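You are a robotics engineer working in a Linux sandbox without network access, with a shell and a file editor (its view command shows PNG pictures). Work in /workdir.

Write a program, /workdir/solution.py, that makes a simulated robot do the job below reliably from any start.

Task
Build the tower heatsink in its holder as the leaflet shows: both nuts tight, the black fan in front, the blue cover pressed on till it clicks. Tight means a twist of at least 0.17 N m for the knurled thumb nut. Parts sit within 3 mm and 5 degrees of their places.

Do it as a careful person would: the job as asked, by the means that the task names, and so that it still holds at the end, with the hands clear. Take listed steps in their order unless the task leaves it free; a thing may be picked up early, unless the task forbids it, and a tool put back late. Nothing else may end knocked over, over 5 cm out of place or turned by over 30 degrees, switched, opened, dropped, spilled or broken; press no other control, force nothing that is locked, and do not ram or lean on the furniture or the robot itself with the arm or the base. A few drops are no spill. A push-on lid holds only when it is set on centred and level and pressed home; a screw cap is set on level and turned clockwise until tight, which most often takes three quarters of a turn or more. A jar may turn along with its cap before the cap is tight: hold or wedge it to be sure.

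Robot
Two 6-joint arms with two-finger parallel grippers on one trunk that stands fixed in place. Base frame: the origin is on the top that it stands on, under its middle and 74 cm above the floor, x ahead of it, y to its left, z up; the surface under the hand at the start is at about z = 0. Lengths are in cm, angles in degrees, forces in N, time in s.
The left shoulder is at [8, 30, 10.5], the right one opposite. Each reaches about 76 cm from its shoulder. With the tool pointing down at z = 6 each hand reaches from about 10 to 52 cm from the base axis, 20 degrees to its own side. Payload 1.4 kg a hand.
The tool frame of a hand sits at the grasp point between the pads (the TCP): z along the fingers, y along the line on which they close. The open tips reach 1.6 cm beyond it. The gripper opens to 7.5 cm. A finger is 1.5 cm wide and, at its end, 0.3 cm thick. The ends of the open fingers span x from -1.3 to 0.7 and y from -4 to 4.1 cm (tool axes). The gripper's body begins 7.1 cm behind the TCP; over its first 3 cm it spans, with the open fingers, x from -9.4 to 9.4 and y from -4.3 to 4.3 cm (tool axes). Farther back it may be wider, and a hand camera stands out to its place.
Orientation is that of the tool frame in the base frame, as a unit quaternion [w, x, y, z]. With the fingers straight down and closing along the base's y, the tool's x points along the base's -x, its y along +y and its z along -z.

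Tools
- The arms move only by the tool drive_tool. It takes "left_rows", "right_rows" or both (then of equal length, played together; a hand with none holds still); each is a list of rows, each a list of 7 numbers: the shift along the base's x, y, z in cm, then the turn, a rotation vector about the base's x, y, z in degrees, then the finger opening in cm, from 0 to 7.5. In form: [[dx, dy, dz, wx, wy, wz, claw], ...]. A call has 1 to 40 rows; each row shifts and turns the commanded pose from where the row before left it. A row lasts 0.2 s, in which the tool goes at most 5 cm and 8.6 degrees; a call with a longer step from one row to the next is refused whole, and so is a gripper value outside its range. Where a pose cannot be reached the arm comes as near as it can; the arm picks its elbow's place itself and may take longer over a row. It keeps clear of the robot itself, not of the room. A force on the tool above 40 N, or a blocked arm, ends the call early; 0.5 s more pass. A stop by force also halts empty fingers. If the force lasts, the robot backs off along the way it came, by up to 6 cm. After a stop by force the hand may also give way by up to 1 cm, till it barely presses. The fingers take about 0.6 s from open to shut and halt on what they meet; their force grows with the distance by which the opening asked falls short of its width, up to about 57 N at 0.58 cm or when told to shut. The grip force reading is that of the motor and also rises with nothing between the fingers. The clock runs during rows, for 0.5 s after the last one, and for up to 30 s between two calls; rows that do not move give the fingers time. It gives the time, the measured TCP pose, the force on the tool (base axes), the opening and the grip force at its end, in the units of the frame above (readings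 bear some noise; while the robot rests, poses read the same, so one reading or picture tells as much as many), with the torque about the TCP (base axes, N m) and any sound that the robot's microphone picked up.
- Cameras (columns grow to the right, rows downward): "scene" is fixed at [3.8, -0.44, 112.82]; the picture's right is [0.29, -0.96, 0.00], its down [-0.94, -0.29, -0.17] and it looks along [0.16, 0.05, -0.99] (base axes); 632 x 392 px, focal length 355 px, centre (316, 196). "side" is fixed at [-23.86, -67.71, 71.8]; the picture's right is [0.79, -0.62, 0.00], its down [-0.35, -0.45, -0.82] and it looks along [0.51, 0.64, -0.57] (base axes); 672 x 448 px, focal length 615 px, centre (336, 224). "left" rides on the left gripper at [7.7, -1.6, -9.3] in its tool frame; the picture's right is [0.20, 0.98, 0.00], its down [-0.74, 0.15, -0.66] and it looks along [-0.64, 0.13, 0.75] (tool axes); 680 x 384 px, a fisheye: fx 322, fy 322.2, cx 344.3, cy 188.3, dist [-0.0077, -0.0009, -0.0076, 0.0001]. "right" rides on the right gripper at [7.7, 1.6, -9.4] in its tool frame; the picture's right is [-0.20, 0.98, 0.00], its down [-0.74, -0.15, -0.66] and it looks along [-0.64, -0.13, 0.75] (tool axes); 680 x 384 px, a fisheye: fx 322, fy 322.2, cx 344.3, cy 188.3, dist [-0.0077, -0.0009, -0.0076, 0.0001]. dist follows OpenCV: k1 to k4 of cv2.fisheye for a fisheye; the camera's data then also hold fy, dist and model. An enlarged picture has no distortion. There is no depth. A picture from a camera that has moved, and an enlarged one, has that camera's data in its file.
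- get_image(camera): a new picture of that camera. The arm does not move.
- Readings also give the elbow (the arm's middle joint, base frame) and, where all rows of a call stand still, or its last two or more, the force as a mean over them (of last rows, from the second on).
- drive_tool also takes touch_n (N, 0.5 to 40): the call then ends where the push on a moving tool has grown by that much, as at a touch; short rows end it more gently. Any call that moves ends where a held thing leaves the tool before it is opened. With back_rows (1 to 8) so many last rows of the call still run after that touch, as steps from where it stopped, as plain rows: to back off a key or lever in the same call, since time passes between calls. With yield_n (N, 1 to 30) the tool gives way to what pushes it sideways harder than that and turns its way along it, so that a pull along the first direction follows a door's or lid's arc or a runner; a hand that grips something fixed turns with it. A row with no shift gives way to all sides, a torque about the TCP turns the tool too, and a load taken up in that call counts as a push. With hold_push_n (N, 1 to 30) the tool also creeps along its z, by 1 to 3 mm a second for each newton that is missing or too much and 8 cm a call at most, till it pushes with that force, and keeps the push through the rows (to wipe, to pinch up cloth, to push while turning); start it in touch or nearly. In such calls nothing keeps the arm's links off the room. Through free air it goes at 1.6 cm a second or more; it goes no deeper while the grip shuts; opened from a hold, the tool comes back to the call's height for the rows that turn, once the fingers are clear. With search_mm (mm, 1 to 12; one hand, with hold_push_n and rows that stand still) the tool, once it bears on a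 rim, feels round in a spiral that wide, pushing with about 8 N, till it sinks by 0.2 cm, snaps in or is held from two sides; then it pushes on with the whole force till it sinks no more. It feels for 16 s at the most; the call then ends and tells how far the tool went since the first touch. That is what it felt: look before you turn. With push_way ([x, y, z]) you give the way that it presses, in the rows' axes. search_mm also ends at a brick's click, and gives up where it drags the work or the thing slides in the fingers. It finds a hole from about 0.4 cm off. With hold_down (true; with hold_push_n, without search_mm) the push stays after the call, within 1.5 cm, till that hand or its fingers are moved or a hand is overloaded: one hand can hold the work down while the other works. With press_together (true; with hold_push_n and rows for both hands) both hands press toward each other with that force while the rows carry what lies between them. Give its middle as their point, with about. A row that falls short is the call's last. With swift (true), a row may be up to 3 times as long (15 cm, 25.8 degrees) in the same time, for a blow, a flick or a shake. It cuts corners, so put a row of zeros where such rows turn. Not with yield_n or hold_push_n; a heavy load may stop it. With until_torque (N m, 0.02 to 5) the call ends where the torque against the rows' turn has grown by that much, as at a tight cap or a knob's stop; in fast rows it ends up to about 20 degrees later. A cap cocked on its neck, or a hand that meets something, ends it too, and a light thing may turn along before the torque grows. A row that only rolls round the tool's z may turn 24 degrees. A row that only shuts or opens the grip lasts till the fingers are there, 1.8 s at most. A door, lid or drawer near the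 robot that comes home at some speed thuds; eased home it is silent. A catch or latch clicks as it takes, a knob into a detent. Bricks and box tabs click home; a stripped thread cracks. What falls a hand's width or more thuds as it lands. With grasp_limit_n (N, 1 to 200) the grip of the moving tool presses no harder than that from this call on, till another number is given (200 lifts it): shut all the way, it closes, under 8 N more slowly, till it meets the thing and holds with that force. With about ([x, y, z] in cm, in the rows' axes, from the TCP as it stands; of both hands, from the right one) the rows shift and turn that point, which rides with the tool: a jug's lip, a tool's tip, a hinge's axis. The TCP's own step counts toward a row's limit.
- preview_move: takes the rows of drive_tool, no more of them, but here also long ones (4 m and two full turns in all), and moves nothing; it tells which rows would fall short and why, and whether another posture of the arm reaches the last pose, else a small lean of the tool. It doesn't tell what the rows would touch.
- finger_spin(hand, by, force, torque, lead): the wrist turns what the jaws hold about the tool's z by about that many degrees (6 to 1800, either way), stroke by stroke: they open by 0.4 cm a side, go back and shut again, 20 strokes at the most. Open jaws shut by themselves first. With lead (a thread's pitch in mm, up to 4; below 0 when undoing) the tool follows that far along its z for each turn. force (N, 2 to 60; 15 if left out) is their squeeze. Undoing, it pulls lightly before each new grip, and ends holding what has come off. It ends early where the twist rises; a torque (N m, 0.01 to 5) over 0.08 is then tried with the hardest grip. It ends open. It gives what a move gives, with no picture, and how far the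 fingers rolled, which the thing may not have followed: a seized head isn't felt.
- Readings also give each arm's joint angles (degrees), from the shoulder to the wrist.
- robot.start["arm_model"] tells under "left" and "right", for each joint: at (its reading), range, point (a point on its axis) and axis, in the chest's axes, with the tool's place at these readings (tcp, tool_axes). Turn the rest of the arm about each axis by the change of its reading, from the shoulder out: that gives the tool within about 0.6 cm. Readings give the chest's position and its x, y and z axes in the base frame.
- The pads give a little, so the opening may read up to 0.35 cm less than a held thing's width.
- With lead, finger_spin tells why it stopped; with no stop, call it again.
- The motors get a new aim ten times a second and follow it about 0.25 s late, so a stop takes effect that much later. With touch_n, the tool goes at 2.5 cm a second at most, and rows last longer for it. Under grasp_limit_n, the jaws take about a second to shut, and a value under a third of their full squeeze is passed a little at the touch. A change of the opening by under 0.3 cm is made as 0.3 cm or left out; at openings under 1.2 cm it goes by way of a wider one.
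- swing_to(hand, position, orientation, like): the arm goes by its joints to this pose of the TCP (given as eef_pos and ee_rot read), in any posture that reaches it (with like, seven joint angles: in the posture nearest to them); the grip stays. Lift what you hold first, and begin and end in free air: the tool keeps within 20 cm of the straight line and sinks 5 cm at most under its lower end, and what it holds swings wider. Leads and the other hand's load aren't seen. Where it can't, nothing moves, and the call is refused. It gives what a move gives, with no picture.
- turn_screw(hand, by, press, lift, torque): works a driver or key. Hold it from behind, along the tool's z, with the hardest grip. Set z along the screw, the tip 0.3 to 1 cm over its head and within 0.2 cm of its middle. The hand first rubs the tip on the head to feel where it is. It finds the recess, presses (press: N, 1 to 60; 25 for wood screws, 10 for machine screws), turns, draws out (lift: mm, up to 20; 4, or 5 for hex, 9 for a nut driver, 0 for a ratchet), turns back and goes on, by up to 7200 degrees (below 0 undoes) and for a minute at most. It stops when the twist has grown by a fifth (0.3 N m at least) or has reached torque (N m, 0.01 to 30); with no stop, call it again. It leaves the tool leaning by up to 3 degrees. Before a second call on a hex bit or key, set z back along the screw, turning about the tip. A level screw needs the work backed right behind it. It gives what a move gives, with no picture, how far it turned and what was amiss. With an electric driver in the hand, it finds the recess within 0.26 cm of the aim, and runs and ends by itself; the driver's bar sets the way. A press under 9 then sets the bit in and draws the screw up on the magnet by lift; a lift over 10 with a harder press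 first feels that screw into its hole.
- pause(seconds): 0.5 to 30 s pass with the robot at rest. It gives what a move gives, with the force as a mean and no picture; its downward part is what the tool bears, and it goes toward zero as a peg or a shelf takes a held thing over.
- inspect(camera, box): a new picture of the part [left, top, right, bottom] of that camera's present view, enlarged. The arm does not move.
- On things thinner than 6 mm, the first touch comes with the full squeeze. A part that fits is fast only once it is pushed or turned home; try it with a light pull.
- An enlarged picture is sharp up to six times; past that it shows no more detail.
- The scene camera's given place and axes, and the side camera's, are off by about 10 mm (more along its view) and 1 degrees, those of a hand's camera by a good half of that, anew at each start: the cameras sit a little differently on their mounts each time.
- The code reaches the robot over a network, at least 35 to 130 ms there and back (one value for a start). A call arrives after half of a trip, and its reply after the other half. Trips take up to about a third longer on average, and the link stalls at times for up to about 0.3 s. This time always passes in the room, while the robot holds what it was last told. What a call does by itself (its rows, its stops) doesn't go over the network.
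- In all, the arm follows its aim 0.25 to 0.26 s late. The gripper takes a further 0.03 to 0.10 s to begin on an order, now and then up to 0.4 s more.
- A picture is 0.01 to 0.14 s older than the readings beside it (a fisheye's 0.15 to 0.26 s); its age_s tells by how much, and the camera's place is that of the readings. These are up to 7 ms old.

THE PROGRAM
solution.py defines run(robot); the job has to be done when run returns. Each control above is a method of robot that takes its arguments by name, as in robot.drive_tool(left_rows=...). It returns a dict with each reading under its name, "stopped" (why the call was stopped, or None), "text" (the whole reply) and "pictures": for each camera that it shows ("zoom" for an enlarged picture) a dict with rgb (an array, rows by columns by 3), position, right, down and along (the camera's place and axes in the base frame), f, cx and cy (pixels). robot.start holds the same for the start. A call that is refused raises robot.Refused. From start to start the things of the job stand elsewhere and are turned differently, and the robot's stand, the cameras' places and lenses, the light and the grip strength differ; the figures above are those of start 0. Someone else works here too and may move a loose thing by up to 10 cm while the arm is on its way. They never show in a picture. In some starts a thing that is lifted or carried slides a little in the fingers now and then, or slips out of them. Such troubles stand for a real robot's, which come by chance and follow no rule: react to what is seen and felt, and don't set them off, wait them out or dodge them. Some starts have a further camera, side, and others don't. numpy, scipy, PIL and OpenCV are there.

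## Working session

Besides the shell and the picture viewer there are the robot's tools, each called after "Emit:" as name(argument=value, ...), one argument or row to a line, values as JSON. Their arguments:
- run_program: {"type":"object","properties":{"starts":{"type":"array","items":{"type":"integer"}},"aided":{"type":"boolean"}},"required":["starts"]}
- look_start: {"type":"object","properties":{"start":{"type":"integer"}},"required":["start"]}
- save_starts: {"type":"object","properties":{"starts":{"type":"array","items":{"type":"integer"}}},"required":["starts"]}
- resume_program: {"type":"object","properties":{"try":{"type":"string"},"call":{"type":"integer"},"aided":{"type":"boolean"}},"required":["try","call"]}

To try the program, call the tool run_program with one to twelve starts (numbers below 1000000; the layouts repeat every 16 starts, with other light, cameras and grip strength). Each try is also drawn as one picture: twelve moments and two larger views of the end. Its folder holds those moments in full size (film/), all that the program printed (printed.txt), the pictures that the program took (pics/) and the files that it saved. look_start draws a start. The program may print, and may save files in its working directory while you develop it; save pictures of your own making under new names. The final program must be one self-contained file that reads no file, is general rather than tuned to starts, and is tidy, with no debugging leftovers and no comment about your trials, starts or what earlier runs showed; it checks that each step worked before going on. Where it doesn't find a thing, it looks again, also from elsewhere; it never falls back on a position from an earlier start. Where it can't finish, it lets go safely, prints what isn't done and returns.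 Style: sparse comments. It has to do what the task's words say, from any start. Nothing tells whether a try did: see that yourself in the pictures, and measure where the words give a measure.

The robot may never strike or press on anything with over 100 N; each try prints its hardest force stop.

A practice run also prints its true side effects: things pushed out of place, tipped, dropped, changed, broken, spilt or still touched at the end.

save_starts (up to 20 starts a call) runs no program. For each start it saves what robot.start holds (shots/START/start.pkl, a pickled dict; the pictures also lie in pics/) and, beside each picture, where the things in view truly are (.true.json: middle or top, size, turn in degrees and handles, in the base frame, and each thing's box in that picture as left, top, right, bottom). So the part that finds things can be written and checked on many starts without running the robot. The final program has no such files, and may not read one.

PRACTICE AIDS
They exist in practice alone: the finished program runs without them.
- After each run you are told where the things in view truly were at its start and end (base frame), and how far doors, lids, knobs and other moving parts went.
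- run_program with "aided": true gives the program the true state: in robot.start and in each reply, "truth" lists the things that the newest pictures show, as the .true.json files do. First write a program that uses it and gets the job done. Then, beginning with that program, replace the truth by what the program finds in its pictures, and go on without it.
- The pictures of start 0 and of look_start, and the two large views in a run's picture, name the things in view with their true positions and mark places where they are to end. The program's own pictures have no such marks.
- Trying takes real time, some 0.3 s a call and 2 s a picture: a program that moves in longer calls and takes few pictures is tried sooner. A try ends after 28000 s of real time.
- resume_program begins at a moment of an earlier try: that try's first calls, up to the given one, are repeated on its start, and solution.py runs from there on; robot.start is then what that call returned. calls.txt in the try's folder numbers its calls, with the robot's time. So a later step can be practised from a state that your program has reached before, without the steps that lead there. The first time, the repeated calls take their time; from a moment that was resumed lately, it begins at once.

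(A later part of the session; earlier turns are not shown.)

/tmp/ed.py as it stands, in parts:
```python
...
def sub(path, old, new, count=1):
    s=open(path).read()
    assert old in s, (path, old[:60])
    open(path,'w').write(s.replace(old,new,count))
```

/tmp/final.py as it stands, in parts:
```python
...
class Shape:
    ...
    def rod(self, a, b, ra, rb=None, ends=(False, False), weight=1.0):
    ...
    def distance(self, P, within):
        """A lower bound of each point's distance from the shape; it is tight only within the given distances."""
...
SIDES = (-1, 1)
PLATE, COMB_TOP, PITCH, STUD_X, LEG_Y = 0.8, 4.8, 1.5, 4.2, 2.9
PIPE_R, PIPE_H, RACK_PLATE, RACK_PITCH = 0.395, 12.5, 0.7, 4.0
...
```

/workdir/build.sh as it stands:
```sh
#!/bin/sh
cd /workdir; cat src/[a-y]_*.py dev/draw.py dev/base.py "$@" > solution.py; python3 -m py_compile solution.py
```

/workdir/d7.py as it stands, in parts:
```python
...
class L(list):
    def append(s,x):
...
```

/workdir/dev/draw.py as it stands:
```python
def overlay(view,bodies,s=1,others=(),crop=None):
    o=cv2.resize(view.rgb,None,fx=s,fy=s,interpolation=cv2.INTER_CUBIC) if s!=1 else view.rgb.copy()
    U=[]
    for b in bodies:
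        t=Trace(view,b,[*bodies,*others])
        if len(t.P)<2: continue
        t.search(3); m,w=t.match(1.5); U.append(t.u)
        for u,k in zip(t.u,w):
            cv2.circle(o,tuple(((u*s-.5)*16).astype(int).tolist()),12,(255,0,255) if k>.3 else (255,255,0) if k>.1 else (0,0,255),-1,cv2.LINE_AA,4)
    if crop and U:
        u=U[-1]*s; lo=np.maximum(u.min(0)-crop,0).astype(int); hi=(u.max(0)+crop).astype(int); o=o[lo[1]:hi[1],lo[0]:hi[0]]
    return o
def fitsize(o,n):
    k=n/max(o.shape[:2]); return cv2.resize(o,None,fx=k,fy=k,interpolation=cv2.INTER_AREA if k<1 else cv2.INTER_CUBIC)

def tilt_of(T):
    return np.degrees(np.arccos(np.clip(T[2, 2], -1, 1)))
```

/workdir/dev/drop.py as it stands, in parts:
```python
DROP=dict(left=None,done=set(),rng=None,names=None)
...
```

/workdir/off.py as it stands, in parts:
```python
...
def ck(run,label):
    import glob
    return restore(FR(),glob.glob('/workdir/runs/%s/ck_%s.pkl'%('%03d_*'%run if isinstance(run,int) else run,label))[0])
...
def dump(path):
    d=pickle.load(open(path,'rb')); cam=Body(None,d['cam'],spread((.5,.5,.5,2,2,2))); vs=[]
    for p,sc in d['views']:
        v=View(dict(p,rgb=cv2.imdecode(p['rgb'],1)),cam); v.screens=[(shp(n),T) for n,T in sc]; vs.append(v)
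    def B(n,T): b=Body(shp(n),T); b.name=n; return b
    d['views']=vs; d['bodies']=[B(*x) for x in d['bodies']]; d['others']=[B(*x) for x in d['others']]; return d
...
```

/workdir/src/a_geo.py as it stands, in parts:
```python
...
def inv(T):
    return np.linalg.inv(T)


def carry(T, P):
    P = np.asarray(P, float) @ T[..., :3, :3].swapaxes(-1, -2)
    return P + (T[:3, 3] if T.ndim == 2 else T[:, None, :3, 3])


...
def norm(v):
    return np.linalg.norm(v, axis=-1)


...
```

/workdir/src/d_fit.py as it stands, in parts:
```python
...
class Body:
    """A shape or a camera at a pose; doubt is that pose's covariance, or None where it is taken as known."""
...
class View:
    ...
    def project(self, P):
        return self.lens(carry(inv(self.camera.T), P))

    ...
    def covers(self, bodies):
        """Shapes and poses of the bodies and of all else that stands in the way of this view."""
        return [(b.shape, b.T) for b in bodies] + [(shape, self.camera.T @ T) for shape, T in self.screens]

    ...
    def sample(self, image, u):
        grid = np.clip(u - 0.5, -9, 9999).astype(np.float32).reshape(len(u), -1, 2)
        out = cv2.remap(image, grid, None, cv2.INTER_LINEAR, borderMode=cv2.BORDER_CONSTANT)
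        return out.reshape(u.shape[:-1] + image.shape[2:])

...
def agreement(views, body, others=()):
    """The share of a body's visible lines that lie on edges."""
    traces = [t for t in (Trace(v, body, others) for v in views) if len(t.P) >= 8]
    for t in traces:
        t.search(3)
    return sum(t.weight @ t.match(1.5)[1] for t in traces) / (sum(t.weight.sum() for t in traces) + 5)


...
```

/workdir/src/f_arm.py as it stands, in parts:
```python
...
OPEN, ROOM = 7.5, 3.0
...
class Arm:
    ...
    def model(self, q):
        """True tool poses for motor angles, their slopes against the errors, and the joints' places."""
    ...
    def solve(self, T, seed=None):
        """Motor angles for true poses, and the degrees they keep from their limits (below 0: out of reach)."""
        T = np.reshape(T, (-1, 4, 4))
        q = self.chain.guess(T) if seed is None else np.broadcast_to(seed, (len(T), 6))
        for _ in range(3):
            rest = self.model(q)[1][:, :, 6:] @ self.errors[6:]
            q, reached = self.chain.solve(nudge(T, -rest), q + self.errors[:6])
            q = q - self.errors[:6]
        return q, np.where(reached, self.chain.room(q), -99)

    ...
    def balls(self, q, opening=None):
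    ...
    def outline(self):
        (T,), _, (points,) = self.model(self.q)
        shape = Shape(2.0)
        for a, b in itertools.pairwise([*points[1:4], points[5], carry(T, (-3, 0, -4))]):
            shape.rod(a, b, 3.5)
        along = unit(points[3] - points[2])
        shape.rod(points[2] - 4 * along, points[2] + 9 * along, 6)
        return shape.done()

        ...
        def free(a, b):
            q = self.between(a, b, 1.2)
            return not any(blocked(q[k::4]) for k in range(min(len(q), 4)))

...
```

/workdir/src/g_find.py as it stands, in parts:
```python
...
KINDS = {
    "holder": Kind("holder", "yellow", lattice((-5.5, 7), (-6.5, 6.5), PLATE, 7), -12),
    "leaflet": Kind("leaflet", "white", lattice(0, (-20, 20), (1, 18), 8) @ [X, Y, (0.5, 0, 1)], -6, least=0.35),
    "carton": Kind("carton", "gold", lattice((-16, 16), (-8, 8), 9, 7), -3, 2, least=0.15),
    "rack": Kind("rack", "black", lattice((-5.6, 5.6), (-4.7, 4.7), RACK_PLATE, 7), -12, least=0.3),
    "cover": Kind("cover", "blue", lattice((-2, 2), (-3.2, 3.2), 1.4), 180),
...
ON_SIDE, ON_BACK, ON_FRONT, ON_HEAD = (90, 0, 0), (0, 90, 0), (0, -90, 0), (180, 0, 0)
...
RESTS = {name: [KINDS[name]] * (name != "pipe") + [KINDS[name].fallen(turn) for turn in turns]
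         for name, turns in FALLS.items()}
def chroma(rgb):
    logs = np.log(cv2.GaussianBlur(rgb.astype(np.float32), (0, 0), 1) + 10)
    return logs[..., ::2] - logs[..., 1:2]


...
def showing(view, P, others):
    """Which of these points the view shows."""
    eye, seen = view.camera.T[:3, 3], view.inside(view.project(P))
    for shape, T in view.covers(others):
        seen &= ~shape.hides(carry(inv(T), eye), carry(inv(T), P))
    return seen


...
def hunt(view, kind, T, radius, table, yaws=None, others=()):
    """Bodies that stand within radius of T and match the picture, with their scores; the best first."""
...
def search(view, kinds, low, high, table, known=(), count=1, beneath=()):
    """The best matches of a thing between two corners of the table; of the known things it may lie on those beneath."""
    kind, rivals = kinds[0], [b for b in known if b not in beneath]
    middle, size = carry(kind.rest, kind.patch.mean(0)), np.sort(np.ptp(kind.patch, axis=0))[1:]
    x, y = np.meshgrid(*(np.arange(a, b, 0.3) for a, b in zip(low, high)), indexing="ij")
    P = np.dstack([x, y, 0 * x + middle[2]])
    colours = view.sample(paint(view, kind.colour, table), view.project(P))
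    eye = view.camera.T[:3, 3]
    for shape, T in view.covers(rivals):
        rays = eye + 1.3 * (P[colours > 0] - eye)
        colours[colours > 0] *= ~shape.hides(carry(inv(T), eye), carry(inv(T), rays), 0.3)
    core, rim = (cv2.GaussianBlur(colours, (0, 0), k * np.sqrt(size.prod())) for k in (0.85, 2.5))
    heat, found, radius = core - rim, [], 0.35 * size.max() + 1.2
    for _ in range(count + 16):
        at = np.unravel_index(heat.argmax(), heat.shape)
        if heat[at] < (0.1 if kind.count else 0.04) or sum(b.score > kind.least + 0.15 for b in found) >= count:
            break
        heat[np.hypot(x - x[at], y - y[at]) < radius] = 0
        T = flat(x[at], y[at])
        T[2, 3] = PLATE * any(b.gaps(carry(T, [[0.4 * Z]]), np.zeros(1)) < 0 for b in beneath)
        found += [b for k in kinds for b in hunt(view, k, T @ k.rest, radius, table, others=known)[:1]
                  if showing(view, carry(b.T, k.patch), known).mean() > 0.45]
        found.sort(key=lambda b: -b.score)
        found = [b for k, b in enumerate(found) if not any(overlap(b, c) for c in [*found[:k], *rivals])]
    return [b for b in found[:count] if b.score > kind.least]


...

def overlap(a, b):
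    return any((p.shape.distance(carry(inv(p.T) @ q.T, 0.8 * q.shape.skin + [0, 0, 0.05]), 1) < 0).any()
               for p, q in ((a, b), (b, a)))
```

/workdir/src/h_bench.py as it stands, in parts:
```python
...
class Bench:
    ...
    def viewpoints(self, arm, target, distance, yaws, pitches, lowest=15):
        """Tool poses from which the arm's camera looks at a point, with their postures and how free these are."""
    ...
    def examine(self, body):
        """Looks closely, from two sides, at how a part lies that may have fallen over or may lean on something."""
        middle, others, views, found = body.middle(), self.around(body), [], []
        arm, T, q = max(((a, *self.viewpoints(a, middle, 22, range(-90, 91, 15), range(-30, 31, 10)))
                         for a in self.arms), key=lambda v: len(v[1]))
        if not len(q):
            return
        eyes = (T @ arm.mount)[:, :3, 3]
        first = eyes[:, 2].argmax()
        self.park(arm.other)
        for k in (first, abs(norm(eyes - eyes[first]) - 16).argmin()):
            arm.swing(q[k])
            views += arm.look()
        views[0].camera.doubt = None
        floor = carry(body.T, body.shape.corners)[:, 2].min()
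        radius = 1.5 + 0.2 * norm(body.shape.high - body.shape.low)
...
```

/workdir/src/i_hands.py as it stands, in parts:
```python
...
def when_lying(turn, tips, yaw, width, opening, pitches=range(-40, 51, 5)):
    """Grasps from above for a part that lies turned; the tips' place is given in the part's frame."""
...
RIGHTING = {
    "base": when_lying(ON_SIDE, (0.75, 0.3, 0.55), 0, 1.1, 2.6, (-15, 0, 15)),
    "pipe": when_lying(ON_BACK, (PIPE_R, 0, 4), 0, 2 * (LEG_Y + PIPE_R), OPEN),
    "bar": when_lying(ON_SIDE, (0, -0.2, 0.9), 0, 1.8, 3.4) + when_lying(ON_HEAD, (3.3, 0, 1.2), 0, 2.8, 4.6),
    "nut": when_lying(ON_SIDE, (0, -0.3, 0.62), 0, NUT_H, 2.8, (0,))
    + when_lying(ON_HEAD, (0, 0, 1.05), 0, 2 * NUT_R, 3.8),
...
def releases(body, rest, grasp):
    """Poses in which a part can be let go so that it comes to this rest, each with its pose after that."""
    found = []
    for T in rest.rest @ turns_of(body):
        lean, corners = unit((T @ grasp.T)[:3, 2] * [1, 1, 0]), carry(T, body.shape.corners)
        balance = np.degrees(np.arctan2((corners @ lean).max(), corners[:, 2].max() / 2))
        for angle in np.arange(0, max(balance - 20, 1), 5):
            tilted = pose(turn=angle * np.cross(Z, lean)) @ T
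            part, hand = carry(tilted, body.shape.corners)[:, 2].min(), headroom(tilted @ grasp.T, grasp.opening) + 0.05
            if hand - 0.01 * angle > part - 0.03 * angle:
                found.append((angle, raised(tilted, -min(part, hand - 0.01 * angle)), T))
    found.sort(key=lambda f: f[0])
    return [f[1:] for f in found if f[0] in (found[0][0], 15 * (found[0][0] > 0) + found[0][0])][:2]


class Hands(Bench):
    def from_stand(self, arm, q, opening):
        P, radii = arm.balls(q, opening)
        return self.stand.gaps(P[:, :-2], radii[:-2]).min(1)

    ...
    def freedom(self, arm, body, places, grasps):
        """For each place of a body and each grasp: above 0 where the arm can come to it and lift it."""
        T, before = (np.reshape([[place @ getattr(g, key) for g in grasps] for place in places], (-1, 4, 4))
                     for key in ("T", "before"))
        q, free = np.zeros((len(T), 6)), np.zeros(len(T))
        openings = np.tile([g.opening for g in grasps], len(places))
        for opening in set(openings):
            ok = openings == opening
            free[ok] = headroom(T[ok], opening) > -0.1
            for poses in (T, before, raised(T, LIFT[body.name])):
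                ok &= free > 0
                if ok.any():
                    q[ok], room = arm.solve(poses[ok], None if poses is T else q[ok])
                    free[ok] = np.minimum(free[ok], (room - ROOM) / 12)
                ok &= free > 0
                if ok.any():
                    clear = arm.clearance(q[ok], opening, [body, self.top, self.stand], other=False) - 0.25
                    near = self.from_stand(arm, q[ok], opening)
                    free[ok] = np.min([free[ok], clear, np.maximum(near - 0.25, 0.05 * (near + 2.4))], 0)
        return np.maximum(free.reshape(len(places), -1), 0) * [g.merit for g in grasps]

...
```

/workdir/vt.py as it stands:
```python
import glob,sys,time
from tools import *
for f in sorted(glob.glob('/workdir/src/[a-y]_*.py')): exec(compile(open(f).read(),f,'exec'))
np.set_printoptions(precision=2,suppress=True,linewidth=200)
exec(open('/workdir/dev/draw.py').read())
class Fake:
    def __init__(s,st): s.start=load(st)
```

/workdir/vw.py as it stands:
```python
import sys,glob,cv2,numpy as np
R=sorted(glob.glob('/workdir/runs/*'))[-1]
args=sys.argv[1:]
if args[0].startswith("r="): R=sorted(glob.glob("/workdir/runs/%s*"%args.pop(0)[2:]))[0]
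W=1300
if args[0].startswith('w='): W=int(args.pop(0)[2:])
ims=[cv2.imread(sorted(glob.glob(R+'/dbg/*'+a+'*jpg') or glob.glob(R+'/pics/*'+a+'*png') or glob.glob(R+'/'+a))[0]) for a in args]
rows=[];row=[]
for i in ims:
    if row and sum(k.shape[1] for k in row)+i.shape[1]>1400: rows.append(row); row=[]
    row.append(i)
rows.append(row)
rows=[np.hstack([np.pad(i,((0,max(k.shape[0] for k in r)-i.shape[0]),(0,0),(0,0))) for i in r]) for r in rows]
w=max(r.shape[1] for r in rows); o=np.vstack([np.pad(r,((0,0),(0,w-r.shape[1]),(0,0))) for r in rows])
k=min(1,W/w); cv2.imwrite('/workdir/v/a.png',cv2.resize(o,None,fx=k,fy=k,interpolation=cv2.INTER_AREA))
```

View /workdir/v/a.png

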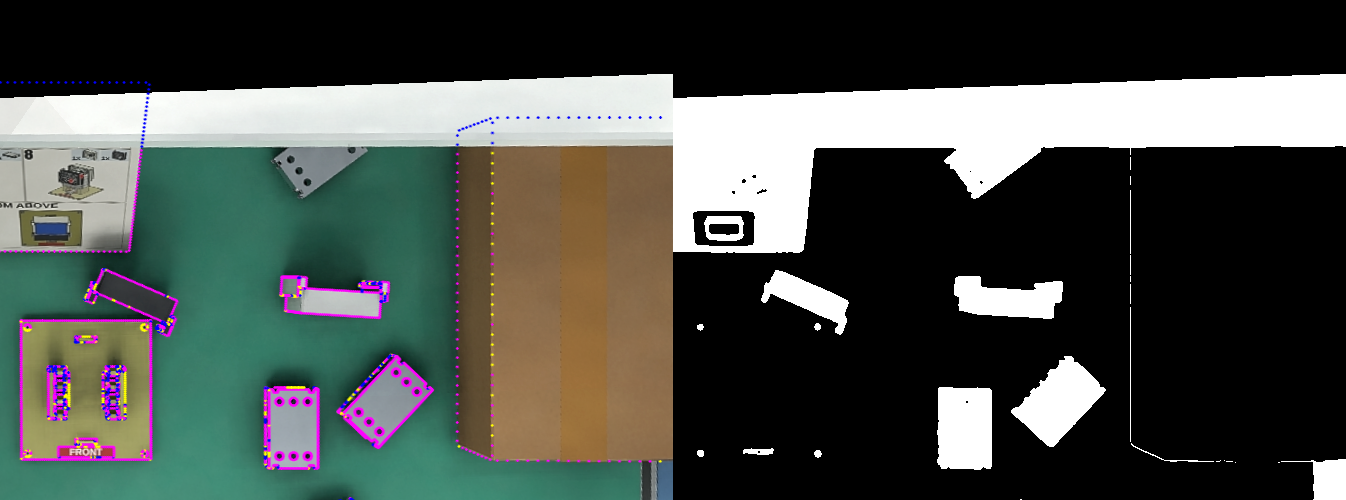

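```bash
cd /workdir; grep -E "^22[0-3] " runs/056_start6/moves.txt | cut -c1-420; grep -E "^2(5[6-9]|6[0-5]) " runs/056_start9/log.txt | sed 's/  */ /g' | cut -c1-130; ls runs/056_start9/dbg | sed -n '/^025[6-9]\|^026/p' | grep jpg| tr '\n' ' '; sed -n '/^def hand_balls/,/^$/p' src/c_parts.py; grep -n "FINGER =" -A8 src/c_parts.py; python3 vw.py r=056_start9 w=1000 'film/*11*'
```

```text
220 drive t416 l n11 d[-0.03 -0.   -2.51  0.02 -0.02  0.02] c0.00 {'touch_n': 8} -> p[11.8   7.3   9.66] F[ 0.35  0.21 -0.39] M[0.04 0.04 0.  ] o2.74 g51  
221 drive t417 l n2 d[0. 0. 0. 0. 0. 0.] c4.60  -> p[11.78  7.26  9.76] F[-0.14  0.2  -0.28] M[0.01 0.03 0.01] o4.65 g0  
222 drive t418 l n6 d[-2.    1.48  0.93 -0.64 -1.86  1.06] c4.60  -> p[11.51  7.44 10.07] F[-0.4 -1.6 -0.9] M[-0.02 -0.03  0.  ] o4.65 g0 stopped in row 3 (left hand): the arm was blocked (forearm on something outside); the commanded pose is now the measured one 
223 drive t424 l n22 d[ 4.14  1.56  4.89 17.59 73.27 25.23] c4.60  -> p[11.37  8.19 10.46] F[-0.2 -0.5  0.1] M[ 0.01  0.01 -0.02] o4.65 g0 stopped in row 3 (left hand): the arm was blocked; the commanded pose is now the measured one 
257 grasp miss [-0.07 -0.12 -0.09 -0.14 0.03 0.53]
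258 width 2.73 2.80
260 grip bar 0.53 [-0.02 -0.01 0.02 0.11 0.34 0.11] 0.53 [-0.05 -0.01 0.06 0.24 0.32 0.08]
260 goal 1.71
260 rrt 10 2.20
263 lower [ 0.18 0.07 2.66 -0.98 1.8 -0.71] [ 1.7 -0.4 3.7]
265 grip bar 0.55 [-0.03 -0.03 0.02 0.16 0.3 0.12] 0.59 [-0.1 -0.02 0.09 0.43 0.15 0.13]
0260_grip.jpg 0265_grip.jpg def hand_balls(opening, camera_y):
    """Balls (x, y, z, r) in tool axes that stand for the hand."""
    balls = []
    for side in SIDES:
        sections = finger_sections(opening, side)
        foot = sections[-1] + [[0, 0, -1.6], [0, 0.4 * side, -1.6], [-1.9, 0.4 * side, -1.6], [-1.9, 0, -1.6]]
        sections = np.vstack([sections, foot[None]])
        for section in np.vstack([sections, (sections[2:] + sections[1:-1]) / 2]):
            for share in np.linspace(0, 1, int(np.ptp(section[:, 0]) / 1.1) + 2):
                balls += [(*p, 0) for p in share * section[:2] + (1 - share) * section[:1:-1]]
    balls += [(x, y, -8.0, 1.1) for x in (-0.3, -2.9, -5.5, -8) for y in np.linspace(-3.7, 3.7, 6)]
    balls += [(-4.4, 0, z, 3.1) for z in (-11, -14, -17)] + [(-8.2, 0, -10.3, 1.8)]
    balls += [(x, camera_y * (x + 4.4) / 13.6, -11.8, 0.7) for x in np.arange(-1, 8, 1.2)]
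    return np.array(balls + [(9.2, camera_y * 1.15, -11.1, 2.0)])

141:FINGER = np.array([(TIP, 0.62, -0.45, 0, 0.29), (1.1, 0.62, -0.76, 0, 0.36), (0.1, 0.63, -1.67, 0.01, 0.52),
142-                   (-1.4, 0.65, -3.0, 0.09, 0.78), (-2.9, 0.67, -4.29, 0.17, 1.39), (-4.4, 0.69, -5.83, 0.3, 2.0),
143-                   (-5.1, 0.7, -7.2, 0.37, 2.27)])
144-
145-
146-def finger_sections(opening, side):
147-    return np.array([[(x, side * (opening / 2 + y), z) for x, y in ((xf, yi), (xf, yo), (xc, yo), (xc, yi))]
148-                     for z, xf, xc, yi, yo in FINGER])
149-
```

```bash
cd /workdir; ls runs/056_start6/film | tr '\n' ' '; python3 vw.py r=056_start9 w=1100 film.png; sed -n '/^def when_lying/,/^$/p' src/i_hands.py | head -3
```

```text
00_0s.png 01_74s.png 02_128s.png 03_204s.png 04_336s.png 05_527s.png 06_716s.png 07_935s.png 08_1070s.png 09_1244s.png 10_1529s.png 11_1776s.png def when_lying(turn, tips, yaw, width, opening, pitches=range(-40, 51, 5)):
    """Grasps from above for a part that lies turned; the tips' place is given in the part's frame."""
    grasps = [Grasp((0, 0, 0), yaw + back, pitch, width, opening, Z).moved(pose(tips, np.negative(turn)))
```

View /workdir/v/a.png

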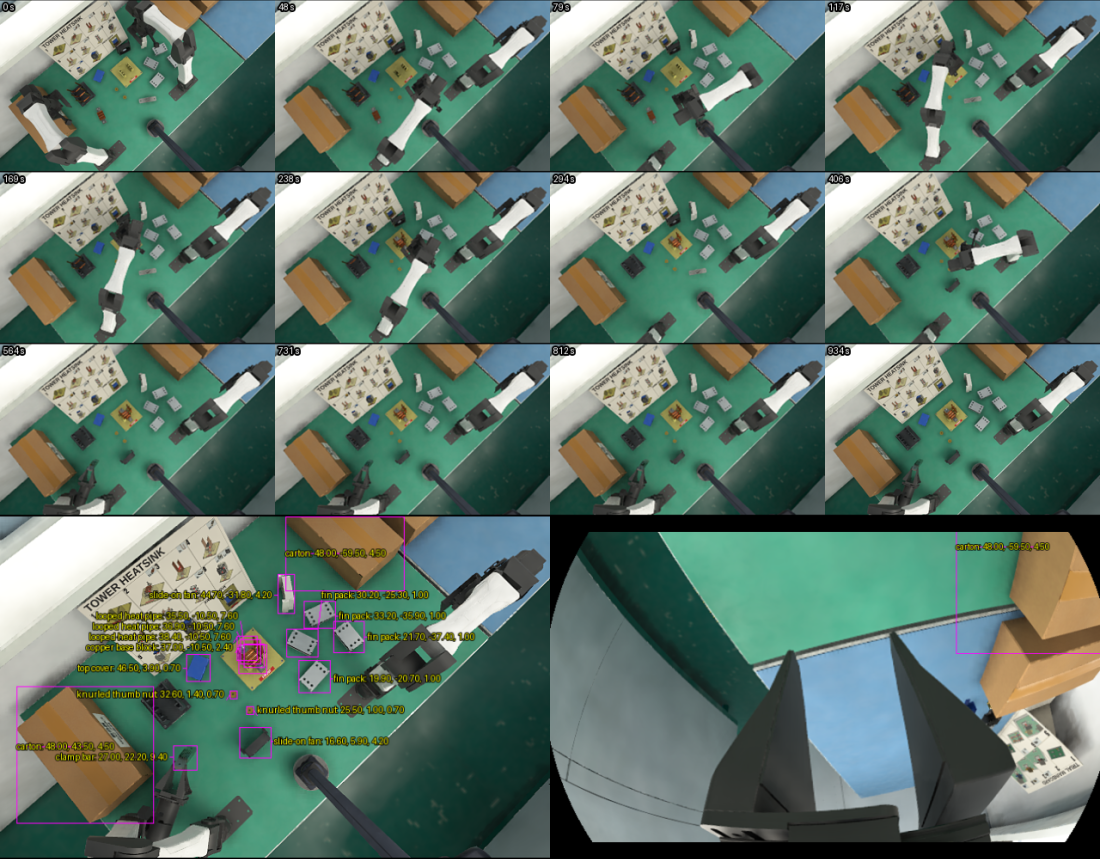

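```bash
cd /workdir; grep -E "^(26[1-4]|41[01]) " runs/056_start9/moves.txt | cut -c1-200; cat > e3.py <<'E'
exec(open('/workdir/off.py').read())
import json
for run,n in (('056_start9',265),('056_start6',215)):
    d=dump(glob.glob('runs/%s/dbg/%04d_grip.pkl'%(run,n))[0]); j=ck(run,'step04'); a=j.left
    T=d['cam']@inv(a.mount); q,room=a.solve(T); a.held=None
    P,r=a.balls(q); print(run,T[:3,3],T[:3,2],q,room,(P[0,-8:,2]-r[-8:]),(P[0,:-8,2]-r[:-8]).min())
j=ck('056_start9','step04')
for name in RIGHTING:
  for k,rest in enumerate(RESTS[name]):
    out=[]
    for i,g in enumerate(RIGHTING[name]):
        for rel,T in releases(Body(KINDS[name].shape,np.eye(4)) if 0 else type('B',(),dict(name=name,shape=KINDS[name].shape)),rest,g.shut):
            out.append((i,round(np.degrees(np.arccos(np.clip((rel@inv(T))[2,2],-1,1)))),round(np.degrees(np.arcsin(-(rel@g.shut.T)[2,2])))))
    if name=='bar' and k==0: print(name,k,[(RIGHTING[name][i].pitch,a,b) for i,a,b in out])
E
python3 e3.py
```

```text
261 drive t495 l n40 d[  3.38  17.24  21.1  -73.78  45.61 135.43] c0.00  -> p[31.66 34.58 26.65] F[ 0.6 -1.1 -1. ] M[ 0.01  0.06 -0.04] o2.73 g53  
262 drive t500 l n22 d[ -7.08  -9.98 -14.79 -76.79  46.74  12.91] c0.00  -> p[24.57 24.46 11.95] F[-0.18 -0.42 -0.01] M[ 0.01  0.01 -0.03] o2.73 g53  
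263 drive t502 l n11 d[-0.01 -0.01 -2.54  0.01 -0.01 -0.  ] c0.00 {'touch_n': 8} -> p[24.82 24.65 12.16] F[ 1.7 -0.4  3.7] M[-0.03  0.03  0.  ] o2.73 g53 stopped in row 5 (left hand): the arm was bloc
264 drive t503 l n5 d[-0.31 -0.14  0.3   0.97 -1.8   0.7 ] c0.00  -> p[24.42 24.42 12.01] F[ 1.89  0.55 -0.28] M[ 0.07 -0.01 -0.03] o2.73 g53  
411 drive t673 l n3 d[ 0.    0.01 -0.37 -0.04  0.07 -0.02] c0.00  -> p[24.21 24.17 12.27] F[ 0.7  0.6 -0.8] M[0.   0.01 0.04] o2.73 g54 stopped in row 2 (left hand): the arm was blocked (forearm on so
056_start9 [23.63 25.37 12.24] [ 0.49 -0.86 -0.1 ] [[-42.35  17.88 151.62  74.52  13.97  21.53]] [11.97] [ 1.39  8.13 13.38 18.14 23.89 30.65 24.35 18.05] 3.3293184750714104
056_start6 [25.77 -4.85  5.34] [-0.   -0.57 -0.82] [[ 54.1    8.38 115.    27.92  67.56 -29.37]] [60.] [19.23 23.66 25.27 26.37 28.48 31.58 25.05 18.52] 3.8294006140855936
bar 0 [(-40, 15, 15), (-40, 15, 15), (-35, 15, 15), (-35, 15, 15), (-30, 20, 20), (-30, 20, 20), (-25, 20, 20), (-25, 20, 20), (-20, 20, 20), (-20, 20, 20), (-15, 20, 20), (-15, 20, 20), (-10, 20, 20), (-10, 20, 20), (-5, 25, 25), (-5, 25, 25), (0, 25, 25), (0, 25, 25), (5, 25, 25), (5, 25, 25), (10, 20, 20), (10, 20, 20), (15, 20, 20), (15, 20, 20), (20, 20, 20), (20, 20, 20), (25, 20, 20), (25, 20, 20), (30, 20, 20), (30, 20, 20), (35, 15, 15), (35, 15, 15), (40, 15, 15), (40, 15, 15), (45, 15, 15), (45, 15, 15), (50, 15, 15), (50, 15, 15), (-40, 15, 15), (-40, 15, 15), (-35, 15, 15), (-35, 15, 15), (-30, 20, 20), (-30, 20, 20), (-25, 20, 20), (-25, 20, 20), (-20, 20, 20), (-20, 20, 20), (-15, 20, 20), (-15, 20, 20), (-10, 20, 20), (-10, 20, 20), (-5, 25, 25), (-5, 25, 25), (0, 25, 25), (0, 25, 25), (5, 25, 25), (5, 25, 25), (10, 20, 20), (10, 20, 20), (15, 20, 20), (15, 20, 20), (20, 20, 20),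 (20, 20, 20), (25, 20, 20), (25, 20, 20), (30, 20, 20), (30, 20, 20), (35, 15, 15), (35, 15, 15), (40, 15, 15), (40, 15, 15), (45, 15, 15), (45, 15, 15), (50, 15, 15), (50, 15, 15), (-40, 60, 10), (-40, 60, 10), (35, 60, 5), (35, 60, 5), (40, 60, 10), (40, 60, 10), (45, 55, 10), (45, 55, 10), (50, 50, 10), (50, 50, 10)]
```

```bash
cd /workdir; cat > e3.py <<'E'
exec(open('/workdir/off.py').read())
import collections
for name in RIGHTING:
  if name=='white fan': continue
  for k,rest in enumerate(RESTS[name]):
    out=collections.Counter(); sh=KINDS[name].shape
    for i,g in enumerate(RIGHTING[name]):
        for rel,T in releases(type('B',(),dict(name=name,shape=sh)),rest,g.shut)[:1]:
            out[(round(np.degrees(np.arccos(np.clip((rel@inv(T))[2,2],-1,1)))),float(round((carry(rel,sh.frame)[:,2].mean()-carry(T,sh.frame)[:,2].mean())*2)/2))]+=1
    print(name,k,dict(sorted(out.items())))
E
python3 e3.py; cat d10.py
```

```text
base 0 {(20, 1.0): 6}
base 1 {(0, 0.0): 6}
base 2 {(0, 0.0): 6}
pipe 0 {(0, 0.0): 36, (5, 0.5): 2}
bar 0 {(15, 1.5): 12, (20, 1.0): 20, (25, 1.0): 6, (50, 5.0): 1, (55, 5.0): 1, (60, 4.5): 1, (60, 5.5): 1, (60, 6.0): 1}
bar 1 {(0, 0.0): 38, (15, 1.0): 8, (20, 0.5): 2, (20, 1.0): 2, (25, 1.0): 2, (30, 2.0): 5, (30, 2.5): 1, (35, 2.0): 4}
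bar 2 {(0, 0.0): 38, (20, 1.0): 28, (25, 1.0): 10}
nut 0 {(35, 1.0): 2}
nut 1 {(0, 0.0): 8, (5, 0.0): 4, (10, 0.0): 4, (15, 0.5): 2, (20, 1.0): 2}
nut 2 {(0, 0.0): 36, (5, 0.0): 2, (30, 1.0): 2}
pack 0 {(0, 0.0): 3, (5, 0.5): 2, (10, 0.5): 3, (10, 1.0): 1, (15, 1.0): 38, (15, 1.5): 1, (20, 1.0): 2, (20, 1.5): 2, (25, 1.5): 2, (25, 2.0): 2, (30, 2.0): 2, (35, 2.0): 2, (35, 3.0): 2, (40, 2.5): 1, (40, 3.0): 1, (45, 2.5): 2, (45, 3.5): 1, (45, 4.0): 1, (50, 3.5): 1, (50, 4.0): 1, (50, 4.5): 1, (55, 3.5): 1, (55, 4.0): 1}
pack 1 {(0, 0.0): 54, (5, 0.0): 4, (10, 0.5): 8}
pack 2 {(0, 0.0): 38, (15, 1.0): 38}
cover 0 {(0, 0.0): 1, (5, 0.5): 4, (10, 0.5): 2, (10, 1.0): 1, (15, 1.0): 3, (15, 1.5): 12, (20, 1.0): 28, (20, 1.5): 1, (25, 1.5): 2, (30, 1.5): 2, (30, 2.5): 2, (35, 2.0): 1, (35, 2.5): 1, (40, 2.0): 1, (40, 2.5): 1, (40, 3.5): 1, (45, 2.5): 1, (45, 3.0): 1, (45, 3.5): 1, (50, 3.0): 2, (55, 3.0): 2, (55, 4.0): 1}
cover 1 {(0, 0.0): 64, (5, 0.0): 8, (10, 0.5): 4}
cover 2 {(0, 0.0): 38, (15, 1.0): 42, (20, 0.5): 2, (20, 1.0): 4, (30, 2.0): 2}
cover 3 {(0, 0.0): 37, (5, 0.5): 6, (10, 0.5): 2, (10, 1.0): 1, (15, 1.0): 3, (15, 1.5): 16, (20, 1.0): 24, (20, 1.5): 1, (25, 1.5): 2, (30, 1.5): 2, (30, 2.5): 2, (35, 2.0): 1, (35, 2.5): 1, (40, 2.0): 1, (40, 2.5): 1, (40, 3.5): 1, (45, 2.5): 1, (45, 3.0): 1, (45, 3.5): 1, (50, 3.0): 2, (55, 3.0): 2, (55, 4.0): 1}
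black fan 0 {(0, 0.0): 50}
black fan 1 {(0, 0.0): 76, (15, 1.0): 36, (15, 1.5): 24}
black fan 2 {(10, 0.5): 12, (10, 1.0): 48}
black fan 3 {(0, 0.0): 40}
exec(open('/workdir/dry.py').read().split('if __name__')[0])
import sys,traceback
def fall(k,name,i):
    OUT.clear(); j=Dry(Rob()); rng=j.rng=np.random.default_rng(k); j.H,j.parts,j.leaf=layout(k%16); j.prepare(); t=time.time()
    b=j.named(name)[0]; kind=RESTS[name][i]; p0=b.T[:2,3].copy()
    for _ in range(500):
        p=p0+(j.H-p0)*rng.random()+rng.normal(size=2)*5
        b.expect(flat(*p,0,rng.uniform(0,360))@kind.rest); b.kind=kind
        if min(c.gaps(carry(b.T,b.shape.skin)[None],np.zeros(len(b.shape.skin))).min() for c in j.obstacles() if c not in(b,j.top))>1: break
    arm=j.left if name in('base','pipe') else j.right; j.doing=name
    gs=BUILDING.get(name) or leaning((0,0,.38),0,(0,),2*NUT_R,3.4,2.2*Z)
    at='%s %d at %s'%(name,i,p)
    try: j.fetch(b,arm,gs); res='ok'
    except (Trouble,Lost) as e: res='FAIL %s'%e
    print(k,at,res,'cpu %.0f'%(time.time()-t),[' '.join(o.split()[2:5]) if o.startswith('relay') else o for o in OUT if not o.startswith('rrt')],flush=True)
if __name__=='__main__':
  for name,i,ks in eval(sys.argv[1]):
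    for k in ks: fall(k,name,i)
```

```bash
cd /workdir; cat > e4.py <<'E'
exec(open('/workdir/off.py').read())
import collections
S=collections.defaultdict(list)
for r in sorted(glob.glob('runs/05[3456]_*')):
    j=ck(os.path.basename(r),'step00')
    for f in glob.glob(r+'/dbg/*_study.pkl')+glob.glob(r+'/dbg/*_examine.pkl'):
        d=dump(f); v=d['views'][0]; hue=chroma(v.rgb); t=norm(hue-j.table)<.25
        g=cv2.GaussianBlur(v.rgb[...,1].astype(np.float32),(0,0),1); lv=np.median(g[t]) if t.mean()>.03 else 130
        for b in d['bodies']+[b for b in d['others'] if b.name=='rack']:
            if b.name not in('pack','bar','rack','fan'): continue
            up=b.T[2,2]>.9
            if agreement([v],b,d['others'][:0])<.45 and b.name!='rack': continue
            P=carry(b.T,KINDS[b.name if b.name!='fan' else 'black fan'].patch-(0 if up else .4)*Z); P=P[showing(v,P,[o for o in d['others'] if o is not b])]
            if len(P)>8: S[b.name,bool(up)].append(np.median(v.sample(g,v.project(P)))/lv)
for k,x in S.items(): print(k,len(x),np.percentile(x,[0,3,10,30,50,70,90,97,100]))
E
python3 e4.py
```

```text
('rack', True) 264 [0.22 0.25 0.28 0.36 0.39 0.42 0.45 0.48 0.58]
('pack', True) 201 [0.68 0.76 0.86 0.97 1.08 1.2  1.43 1.6  1.7 ]
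('bar', True) 102 [0.36 0.38 0.41 0.64 0.73 0.84 1.1  1.3  1.45]
('fan', True) 130 [0.21 0.29 0.34 0.4  0.49 1.42 1.8  1.88 2.2 ]
('pack', False) 2 [0.27 0.31 0.41 0.69 0.96 1.24 1.52 1.62 1.66]
('fan', False) 1 [0.27 0.27 0.27 0.27 0.27 0.27 0.27 0.27 0.27]
('bar', False) 10 [0.73 0.77 0.87 0.93 0.99 1.   1.05 1.05 1.06]
```

```bash
cd /workdir; python3 - <<'E'
exec(open('/workdir/ed.py').read())
# search
sub('src/g_find.py',"""        found += [b for k in kinds for b in hunt(view, k, T @ k.rest, radius, table, others=known)[:1]
                  if showing(view, carry(b.T, k.patch), known).mean() > 0.45]
""","""        for body in [b for k in kinds for b in hunt(view, k, T @ k.rest, radius, table, others=known)[:1]]:
            share = showing(view, carry(body.T, body.kind.patch), known).mean()
            body.score *= min(0.6 + 0.5 * share, 1)
            if share > 0.45 and not any(pierces(body, *cover) for cover in view.covers([])):
                found.append(body)
""")
sub('src/g_find.py',"""def overlap(a, b):
    return any((p.shape.distance(carry(inv(p.T) @ q.T, 0.8 * q.shape.skin + [0, 0, 0.05]), 1) < 0).any()
               for p, q in ((a, b), (b, a)))""","""def pierces(body, shape, T):
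    return (shape.distance(carry(inv(T) @ body.T, 0.8 * body.shape.skin + [0, 0, 0.05]), 1) < 0).any()


def overlap(a, b):
    return pierces(a, b.shape, b.T) or pierces(b, a.shape, a.T)""")
# outline
sub('src/f_arm.py',"""        for a, b in itertools.pairwise([*points[1:4], points[5], carry(T, (-3, 0, -4))]):
            shape.rod(a, b, 3.5)
""","""        for a, b in itertools.pairwise([*points[1:4], points[5], *carry(T, [(-3, 0, -10), (11, 0, -11)])]):
            shape.rod(a, b, 3.5)
        shape.rod(*carry(T, [(-4, 0, -12), (-2, 0, -1)]), 6)
""")
# find
sub('src/h_bench.py',"""            for _ in range(3):
                found = search(view, RESTS[name], low, high, self.table, known + doubted, 1, beneath)
""","""            passed = len(doubted)
            for _ in range(3):
                found = search(view, RESTS[name], low, high, self.table, known + doubted[passed:], 1, beneath)
""")
sub('src/h_bench.py',"""        arm, T, q = max(((a, *self.viewpoints(a, middle, 22, range(-90, 91, 15), range(-30, 31, 10)))
                         for a in self.arms), key=lambda v: len(v[1]))
        if not len(q):
            return
""","""        for far in (22, 30, 38):
            arm, T, q = max(((a, *self.viewpoints(a, middle, far, range(-90, 91, 15), range(-30, far + 9, 10)))
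                             for a in self.arms), key=lambda v: len(v[1]))
            if len(q) > 1:
                break
        else:
            return
""")
# releases
sub('src/i_hands.py',"for angle in np.arange(0, max(balance - 20, 1), 5):","for angle in np.arange(0, np.clip(balance - 20, 1, 41), 5):")
sub('src/i_hands.py',"""    return [f[1:] for f in found if f[0] in (found[0][0], 15 * (found[0][0] > 0) + found[0][0])][:2]
""","""    second = [f for f in found[1:] if f[0] == found[0][0] + 10 * (found[0][0] > 0)]
    return [f[1:] for f in found[:1] + second[:1]]
""")
sub('src/i_hands.py',"""                    near = self.from_stand(arm, q[ok], opening)
                    free[ok] = np.min([free[ok], clear, np.maximum(near - 0.25, 0.05 * (near + 2.4))], 0)
""","""                    near, wrist = self.from_stand(arm, q[ok], opening), arm.model(q[ok])[2][:, 3:, 2].min(1)
                    near = np.maximum(near - 0.25, 0.05 * (near + 2.4))
                    free[ok] = np.min([free[ok], clear, near, (wrist - 7) / 3], 0)
""")
sub('src/i_hands.py',"""    "pipe": when_lying(ON_BACK, (PIPE_R, 0, 4), 0, 2 * (LEG_Y + PIPE_R), OPEN),
""","""    "pipe": when_lying(ON_BACK, (PIPE_R, 0, 4), 0, 2 * (LEG_Y + PIPE_R), OPEN)
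    + [g for side in SIDES for g in when_lying(ON_BACK, (PIPE_R, side * LEG_Y, 5), 0, 2 * PIPE_R, 2.6)],
""")
E
./build.sh dev/drop.py; export OMP_NUM_THREADS=1 OPENBLAS_NUM_THREADS=1
(python3 d10.py "[('pipe',0,range(8)),('bar',1,range(5)),('bar',2,range(3)),('nut',1,range(3))]" > /tmp/a.txt 2>&1 & python3 d10.py "[('pack',1,range(5)),('pack',2,range(5)),('cover',2,range(3)),('cover',3,range(2)),('base',1,range(3))]" > /tmp/b.txt 2>&1; wait); cat /tmp/a.txt /tmp/b.txt | cut -c1-170
```

```text
0 pipe 0 at [27.27  6.32] ok cpu 1 []
1 pipe 0 at [30.36  4.01] ok cpu 1 []
2 pipe 0 at [26.52 13.42] ok cpu 2 ['left 0.28 0']
3 pipe 0 at [33.47  4.65] ok cpu 3 ['right 0.35 0']
4 pipe 0 at [29.35  8.65] ok cpu 5 ['left 0.35 0']
5 pipe 0 at [31.09 11.89] ok cpu 5 ['left 0.35 0']
6 pipe 0 at [37.81  7.44] ok cpu 3 ['left 0.35 0']
7 pipe 0 at [33.73  7.36] ok cpu 6 ['left 0.35 0']
0 bar 1 at [42.16  3.82] ok cpu 3 ['right 0.74 0']
1 bar 1 at [19.17 16.25] ok cpu 5 ['left 0.60 0']
2 bar 1 at [47.78 31.58] FAIL no hand can take the bar cpu 0 []
3 bar 1 at [67.79 28.97] FAIL no hand can take the bar cpu 0 []
4 bar 1 at [22.12  4.68] ok cpu 4 ['left 0.25 0']
0 bar 2 at [42.16  3.82] ok cpu 6 ['left 1.05 1', 'right 1.05 0']
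1 bar 2 at [19.17 16.25] ok cpu 4 ['left 0.79 1', 'left 1.04 0']
2 bar 2 at [40.01 33.79] FAIL no hand can take the bar cpu 0 []
0 nut 1 at [21.93 -2.02] ok cpu 2 ['right 0.66 0']
1 nut 1 at [32.43 -0.09] ok cpu 2 ['left 1.05 0']
2 nut 1 at [22.08  5.77] ok cpu 2 ['left 1.05 0']
0 pack 1 at [ 32.22 -33.51] ok cpu 4 ['right 1.04 0']
1 pack 1 at [ 22.29 -39.78] ok cpu 4 ['left 1.02 0']
2 pack 1 at [ 23.59 -26.54] ok cpu 5 ['right 0.68 0']
3 pack 1 at [22.64 -8.43] ok cpu 3 ['left 1.04 0']
4 pack 1 at [ 20.22 -10.36] ok cpu 2 ['left 1.05 0']
0 pack 2 at [ 32.22 -33.51] ok cpu 3 ['right 0.44 0']
1 pack 2 at [ 22.29 -39.78] ok cpu 3 ['right 0.86 0']
2 pack 2 at [ 26.17 -18.88] ok cpu 3 ['left 1.04 0']
3 pack 2 at [22.64 -8.43] ok cpu 2 ['right 0.80 0']
4 pack 2 at [ 20.22 -10.36] ok cpu 4 ['left 0.84 0']
0 cover 2 at [40.24 10.1 ] ok cpu 3 ['left 1.04 0']
1 cover 2 at [42.9  -0.12] ok cpu 4 ['left 1.05 0']
2 cover 2 at [37.13  5.11] ok cpu 4 ['left 1.04 0']
0 cover 3 at [40.24 10.1 ] ok cpu 6 ['left 1.05 1', 'left 1.05 0']
1 cover 3 at [40.77  2.53] ok cpu 6 ['right 0.64 1', "TIGHT cover f2/line/lower -0.22 [('nut', -0.22, -183)]", 'left 1.05 0']
0 base 1 at [27.37 15.66] ok cpu 3 ['left 0.76 0']
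1 base 1 at [58.57 15.12] FAIL no hand can take the base cpu 0 []
2 base 1 at [28.89 17.47] ok cpu 6 ['left 0.50 0']
```

```bash
cd /workdir; grep -E "^(3[6-9][0-9]|4[0-4][0-9]) " runs/056_start1/log.txt | grep " \(feed\|align\|grip\|width\|lower\)" | sed 's/  */ /g; s/\[ /[/g; s/ \]/]/g; s/\b0\./\./g' | cut -c1-125 | awk 'NR<18 || NR>48'; echo; grep -c "doesn't go in" runs/04[1-8]*/log.txt runs/05[3-5]*/log.txt | grep -v ":0"
```

```text
362 grip nut .46 [. . .01 .03 .1 .] .47 [.01 -. . .12 .23 .01]
362 align [-.27 .07 .1 -.28 .35 .27] TRUE [4.4 -.1 5.] yaw 34.0 tilt 0 | mine [4.45 -.04 4.92] -64.2 .5
365 grip nut .48 [.01 -. . .04 .07 .] .48 [.01 -. -. .19 .22 .01]
365 align [-.05 -. . -.02 .02 .06] TRUE [4.2 . 5.1] yaw 34.0 tilt 0 | mine [4.23 .04 5.02] -64.0 .0
374 feed [. . -.05] [-.03 -.03 -.09 .02 -.02 -.06] [3.24 1.49 7.97]
375 feed [.03 .03 -.05] [-.06 .02 -.09 .02 -.02 .05] [-.97 -.67 4.83]
376 feed [.04 .06 -.05] [-.06 .05 -.1 -. .09 .05] [-1.73 -1.48 4.54]
377 feed [.11 -.08 -.05] [-.03 -.06 -.09 -.01 .09 -.06] [2.66 1.36 8.47]
378 feed [.22 .08 -.05] [-.02 -.07 -.09 -.17 .29 -.18] [-1.87 -1.28 4.83]
379 feed [.1 .12 -.05] [-.07 .02 -.09 -.17 .29 .05] [1.57 .64 7.59]
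380 feed [.3 .01 -.05] [.01 -.09 -.09 -.19 .4 -.18] [-2.63 -1.17 4.14]
381 feed [.25 .27 -.05] [-.05 .07 -.09 -.19 .4 .04] [-2.52 -1.44 3.92]
382 feed [.21 .03 -.05] [-.02 -.08 -.06 -.17 .29 -.07] [2.86 1.92 8.]
386 grip nut .47 [.01 -. .01 .06 .04 .] .47 [. -.01 .01 .36 .12 .02]
386 align [-.04 -.07 .11 -.03 .15 -.02] TRUE [4.2 .1 4.9] yaw 34.0 tilt 0 | mine [4.21 .1 4.92] -64.0 .1
389 feed [. . -.05] [-.07 . -.09 .03 -.15 .02] [2.02 1.07 7.67]
390 feed [.07 -. -.05] [-.08 -.01 -.09 .03 -.15 .02] [2.29 1.56 7.32]
446 feed [. . -.05] [.1 -.08 -.48 -.1 -.18 .02] [.06 .02 1.2]
447 lower [.07 -.09 -.05 -.1 -.18 .02] [1.4 .95 2.46]

runs/041_start11/log.txt:1
runs/042_start0/log.txt:4
```

```bash
cd /workdir; sed -i "s/^NAMES=.*/NAMES={'base':.3,'bar':.4,'pipe':.05,'nut':.8,'pack':.6,'black fan':.8,'white fan':.8,'cover':1}/; s/^SEED=0/SEED=1/" dev/drop.py; ./build.sh dev/drop.py; cat > sum2.sh <<'E'
#!/bin/sh
# compact summary of drop tests
cd /workdir; for r in runs/$1_*; do echo "== $r $(cat $r/printed.txt | cut -c1-100 | tr '\n' ';')"; grep -E "^[0-9]+ +(TROUBLE|STOP|slipped|find|GAVE|relay|examine)" $r/log.txt | grep -v "slipped out\|left the tool\|find [a-z ]*$" | sed 's/np.float64//g; s/array//g; s/\(relay [a-z ]* [0-9.]* [0-9]\) .*/\1/; s/\(examine\) [a-z ]* \([0-9]:[0-9.]*\).*/=\2/; s/TROUBLE test drop/\nDROP/; s/slipped at//; s/find [a-z ]*/f/; s/\([0-9]\.[0-9][0-9]\)[0-9]*/\1/g; s/\([1-9][0-9]*\)\.[0-9]*/\1/g; s/[][(),]//g; s/  */ /g; s/\b0\./\./g; s/stopped in row [0-9]* //; s/the readings.*//' | cut -c1-60 | sed 's/^[0-9]* \([=f0-9 -]\)/\1/' | uniq | tr '\n' ';' | sed 's/;*\([0-9]*\) ;DROP/\n \1 DROP/g'; echo; done
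E
chmod +x sum2.sh; ./sum2.sh 056 | sed -n '/start6/,/start9/p'
```

```text
== runs/056_start6 

 186 DROP bar;33 -10 16;f0.76 25 -9;=2:.82;200 relay bar left .42 0;222 STOP left hand: the arm was blocked forearm on something;223 STOP left hand: the arm was blocked; the commanded pose ;223 TROUBLE the left arm met something on its way
 300 DROP nut;20 -3 13;f0.88 26 4;=2:.83;318 relay nut left 1 1;=1:.74;337 relay nut left 1 0;=0:.90;385 relay pack left 1 0
 416 DROP pack;28 -10 10;f0.58 27 -9;=0:.83
 532 DROP pack;39 -16 16;f0.53 42 -15;=1:.26;f0.83 31 -30;=0:.87
 597 DROP pack;25 -48 15;f0.51 45 11;=2:.38;f0.81 24 -50;=0:.86;650 relay white fan right .20 0
 716 DROP black fan;33 -11 15;f0.63 26 -14;=1:.66;747 relay black fan left .62 0;=0:.68
 828 DROP cover;43 -.93 17;f0.84 43 1;=0:.87;842 relay cover left 1 0;
== runs/056_start9 FAILED the clamp bar the bar sticks on its way down;
```

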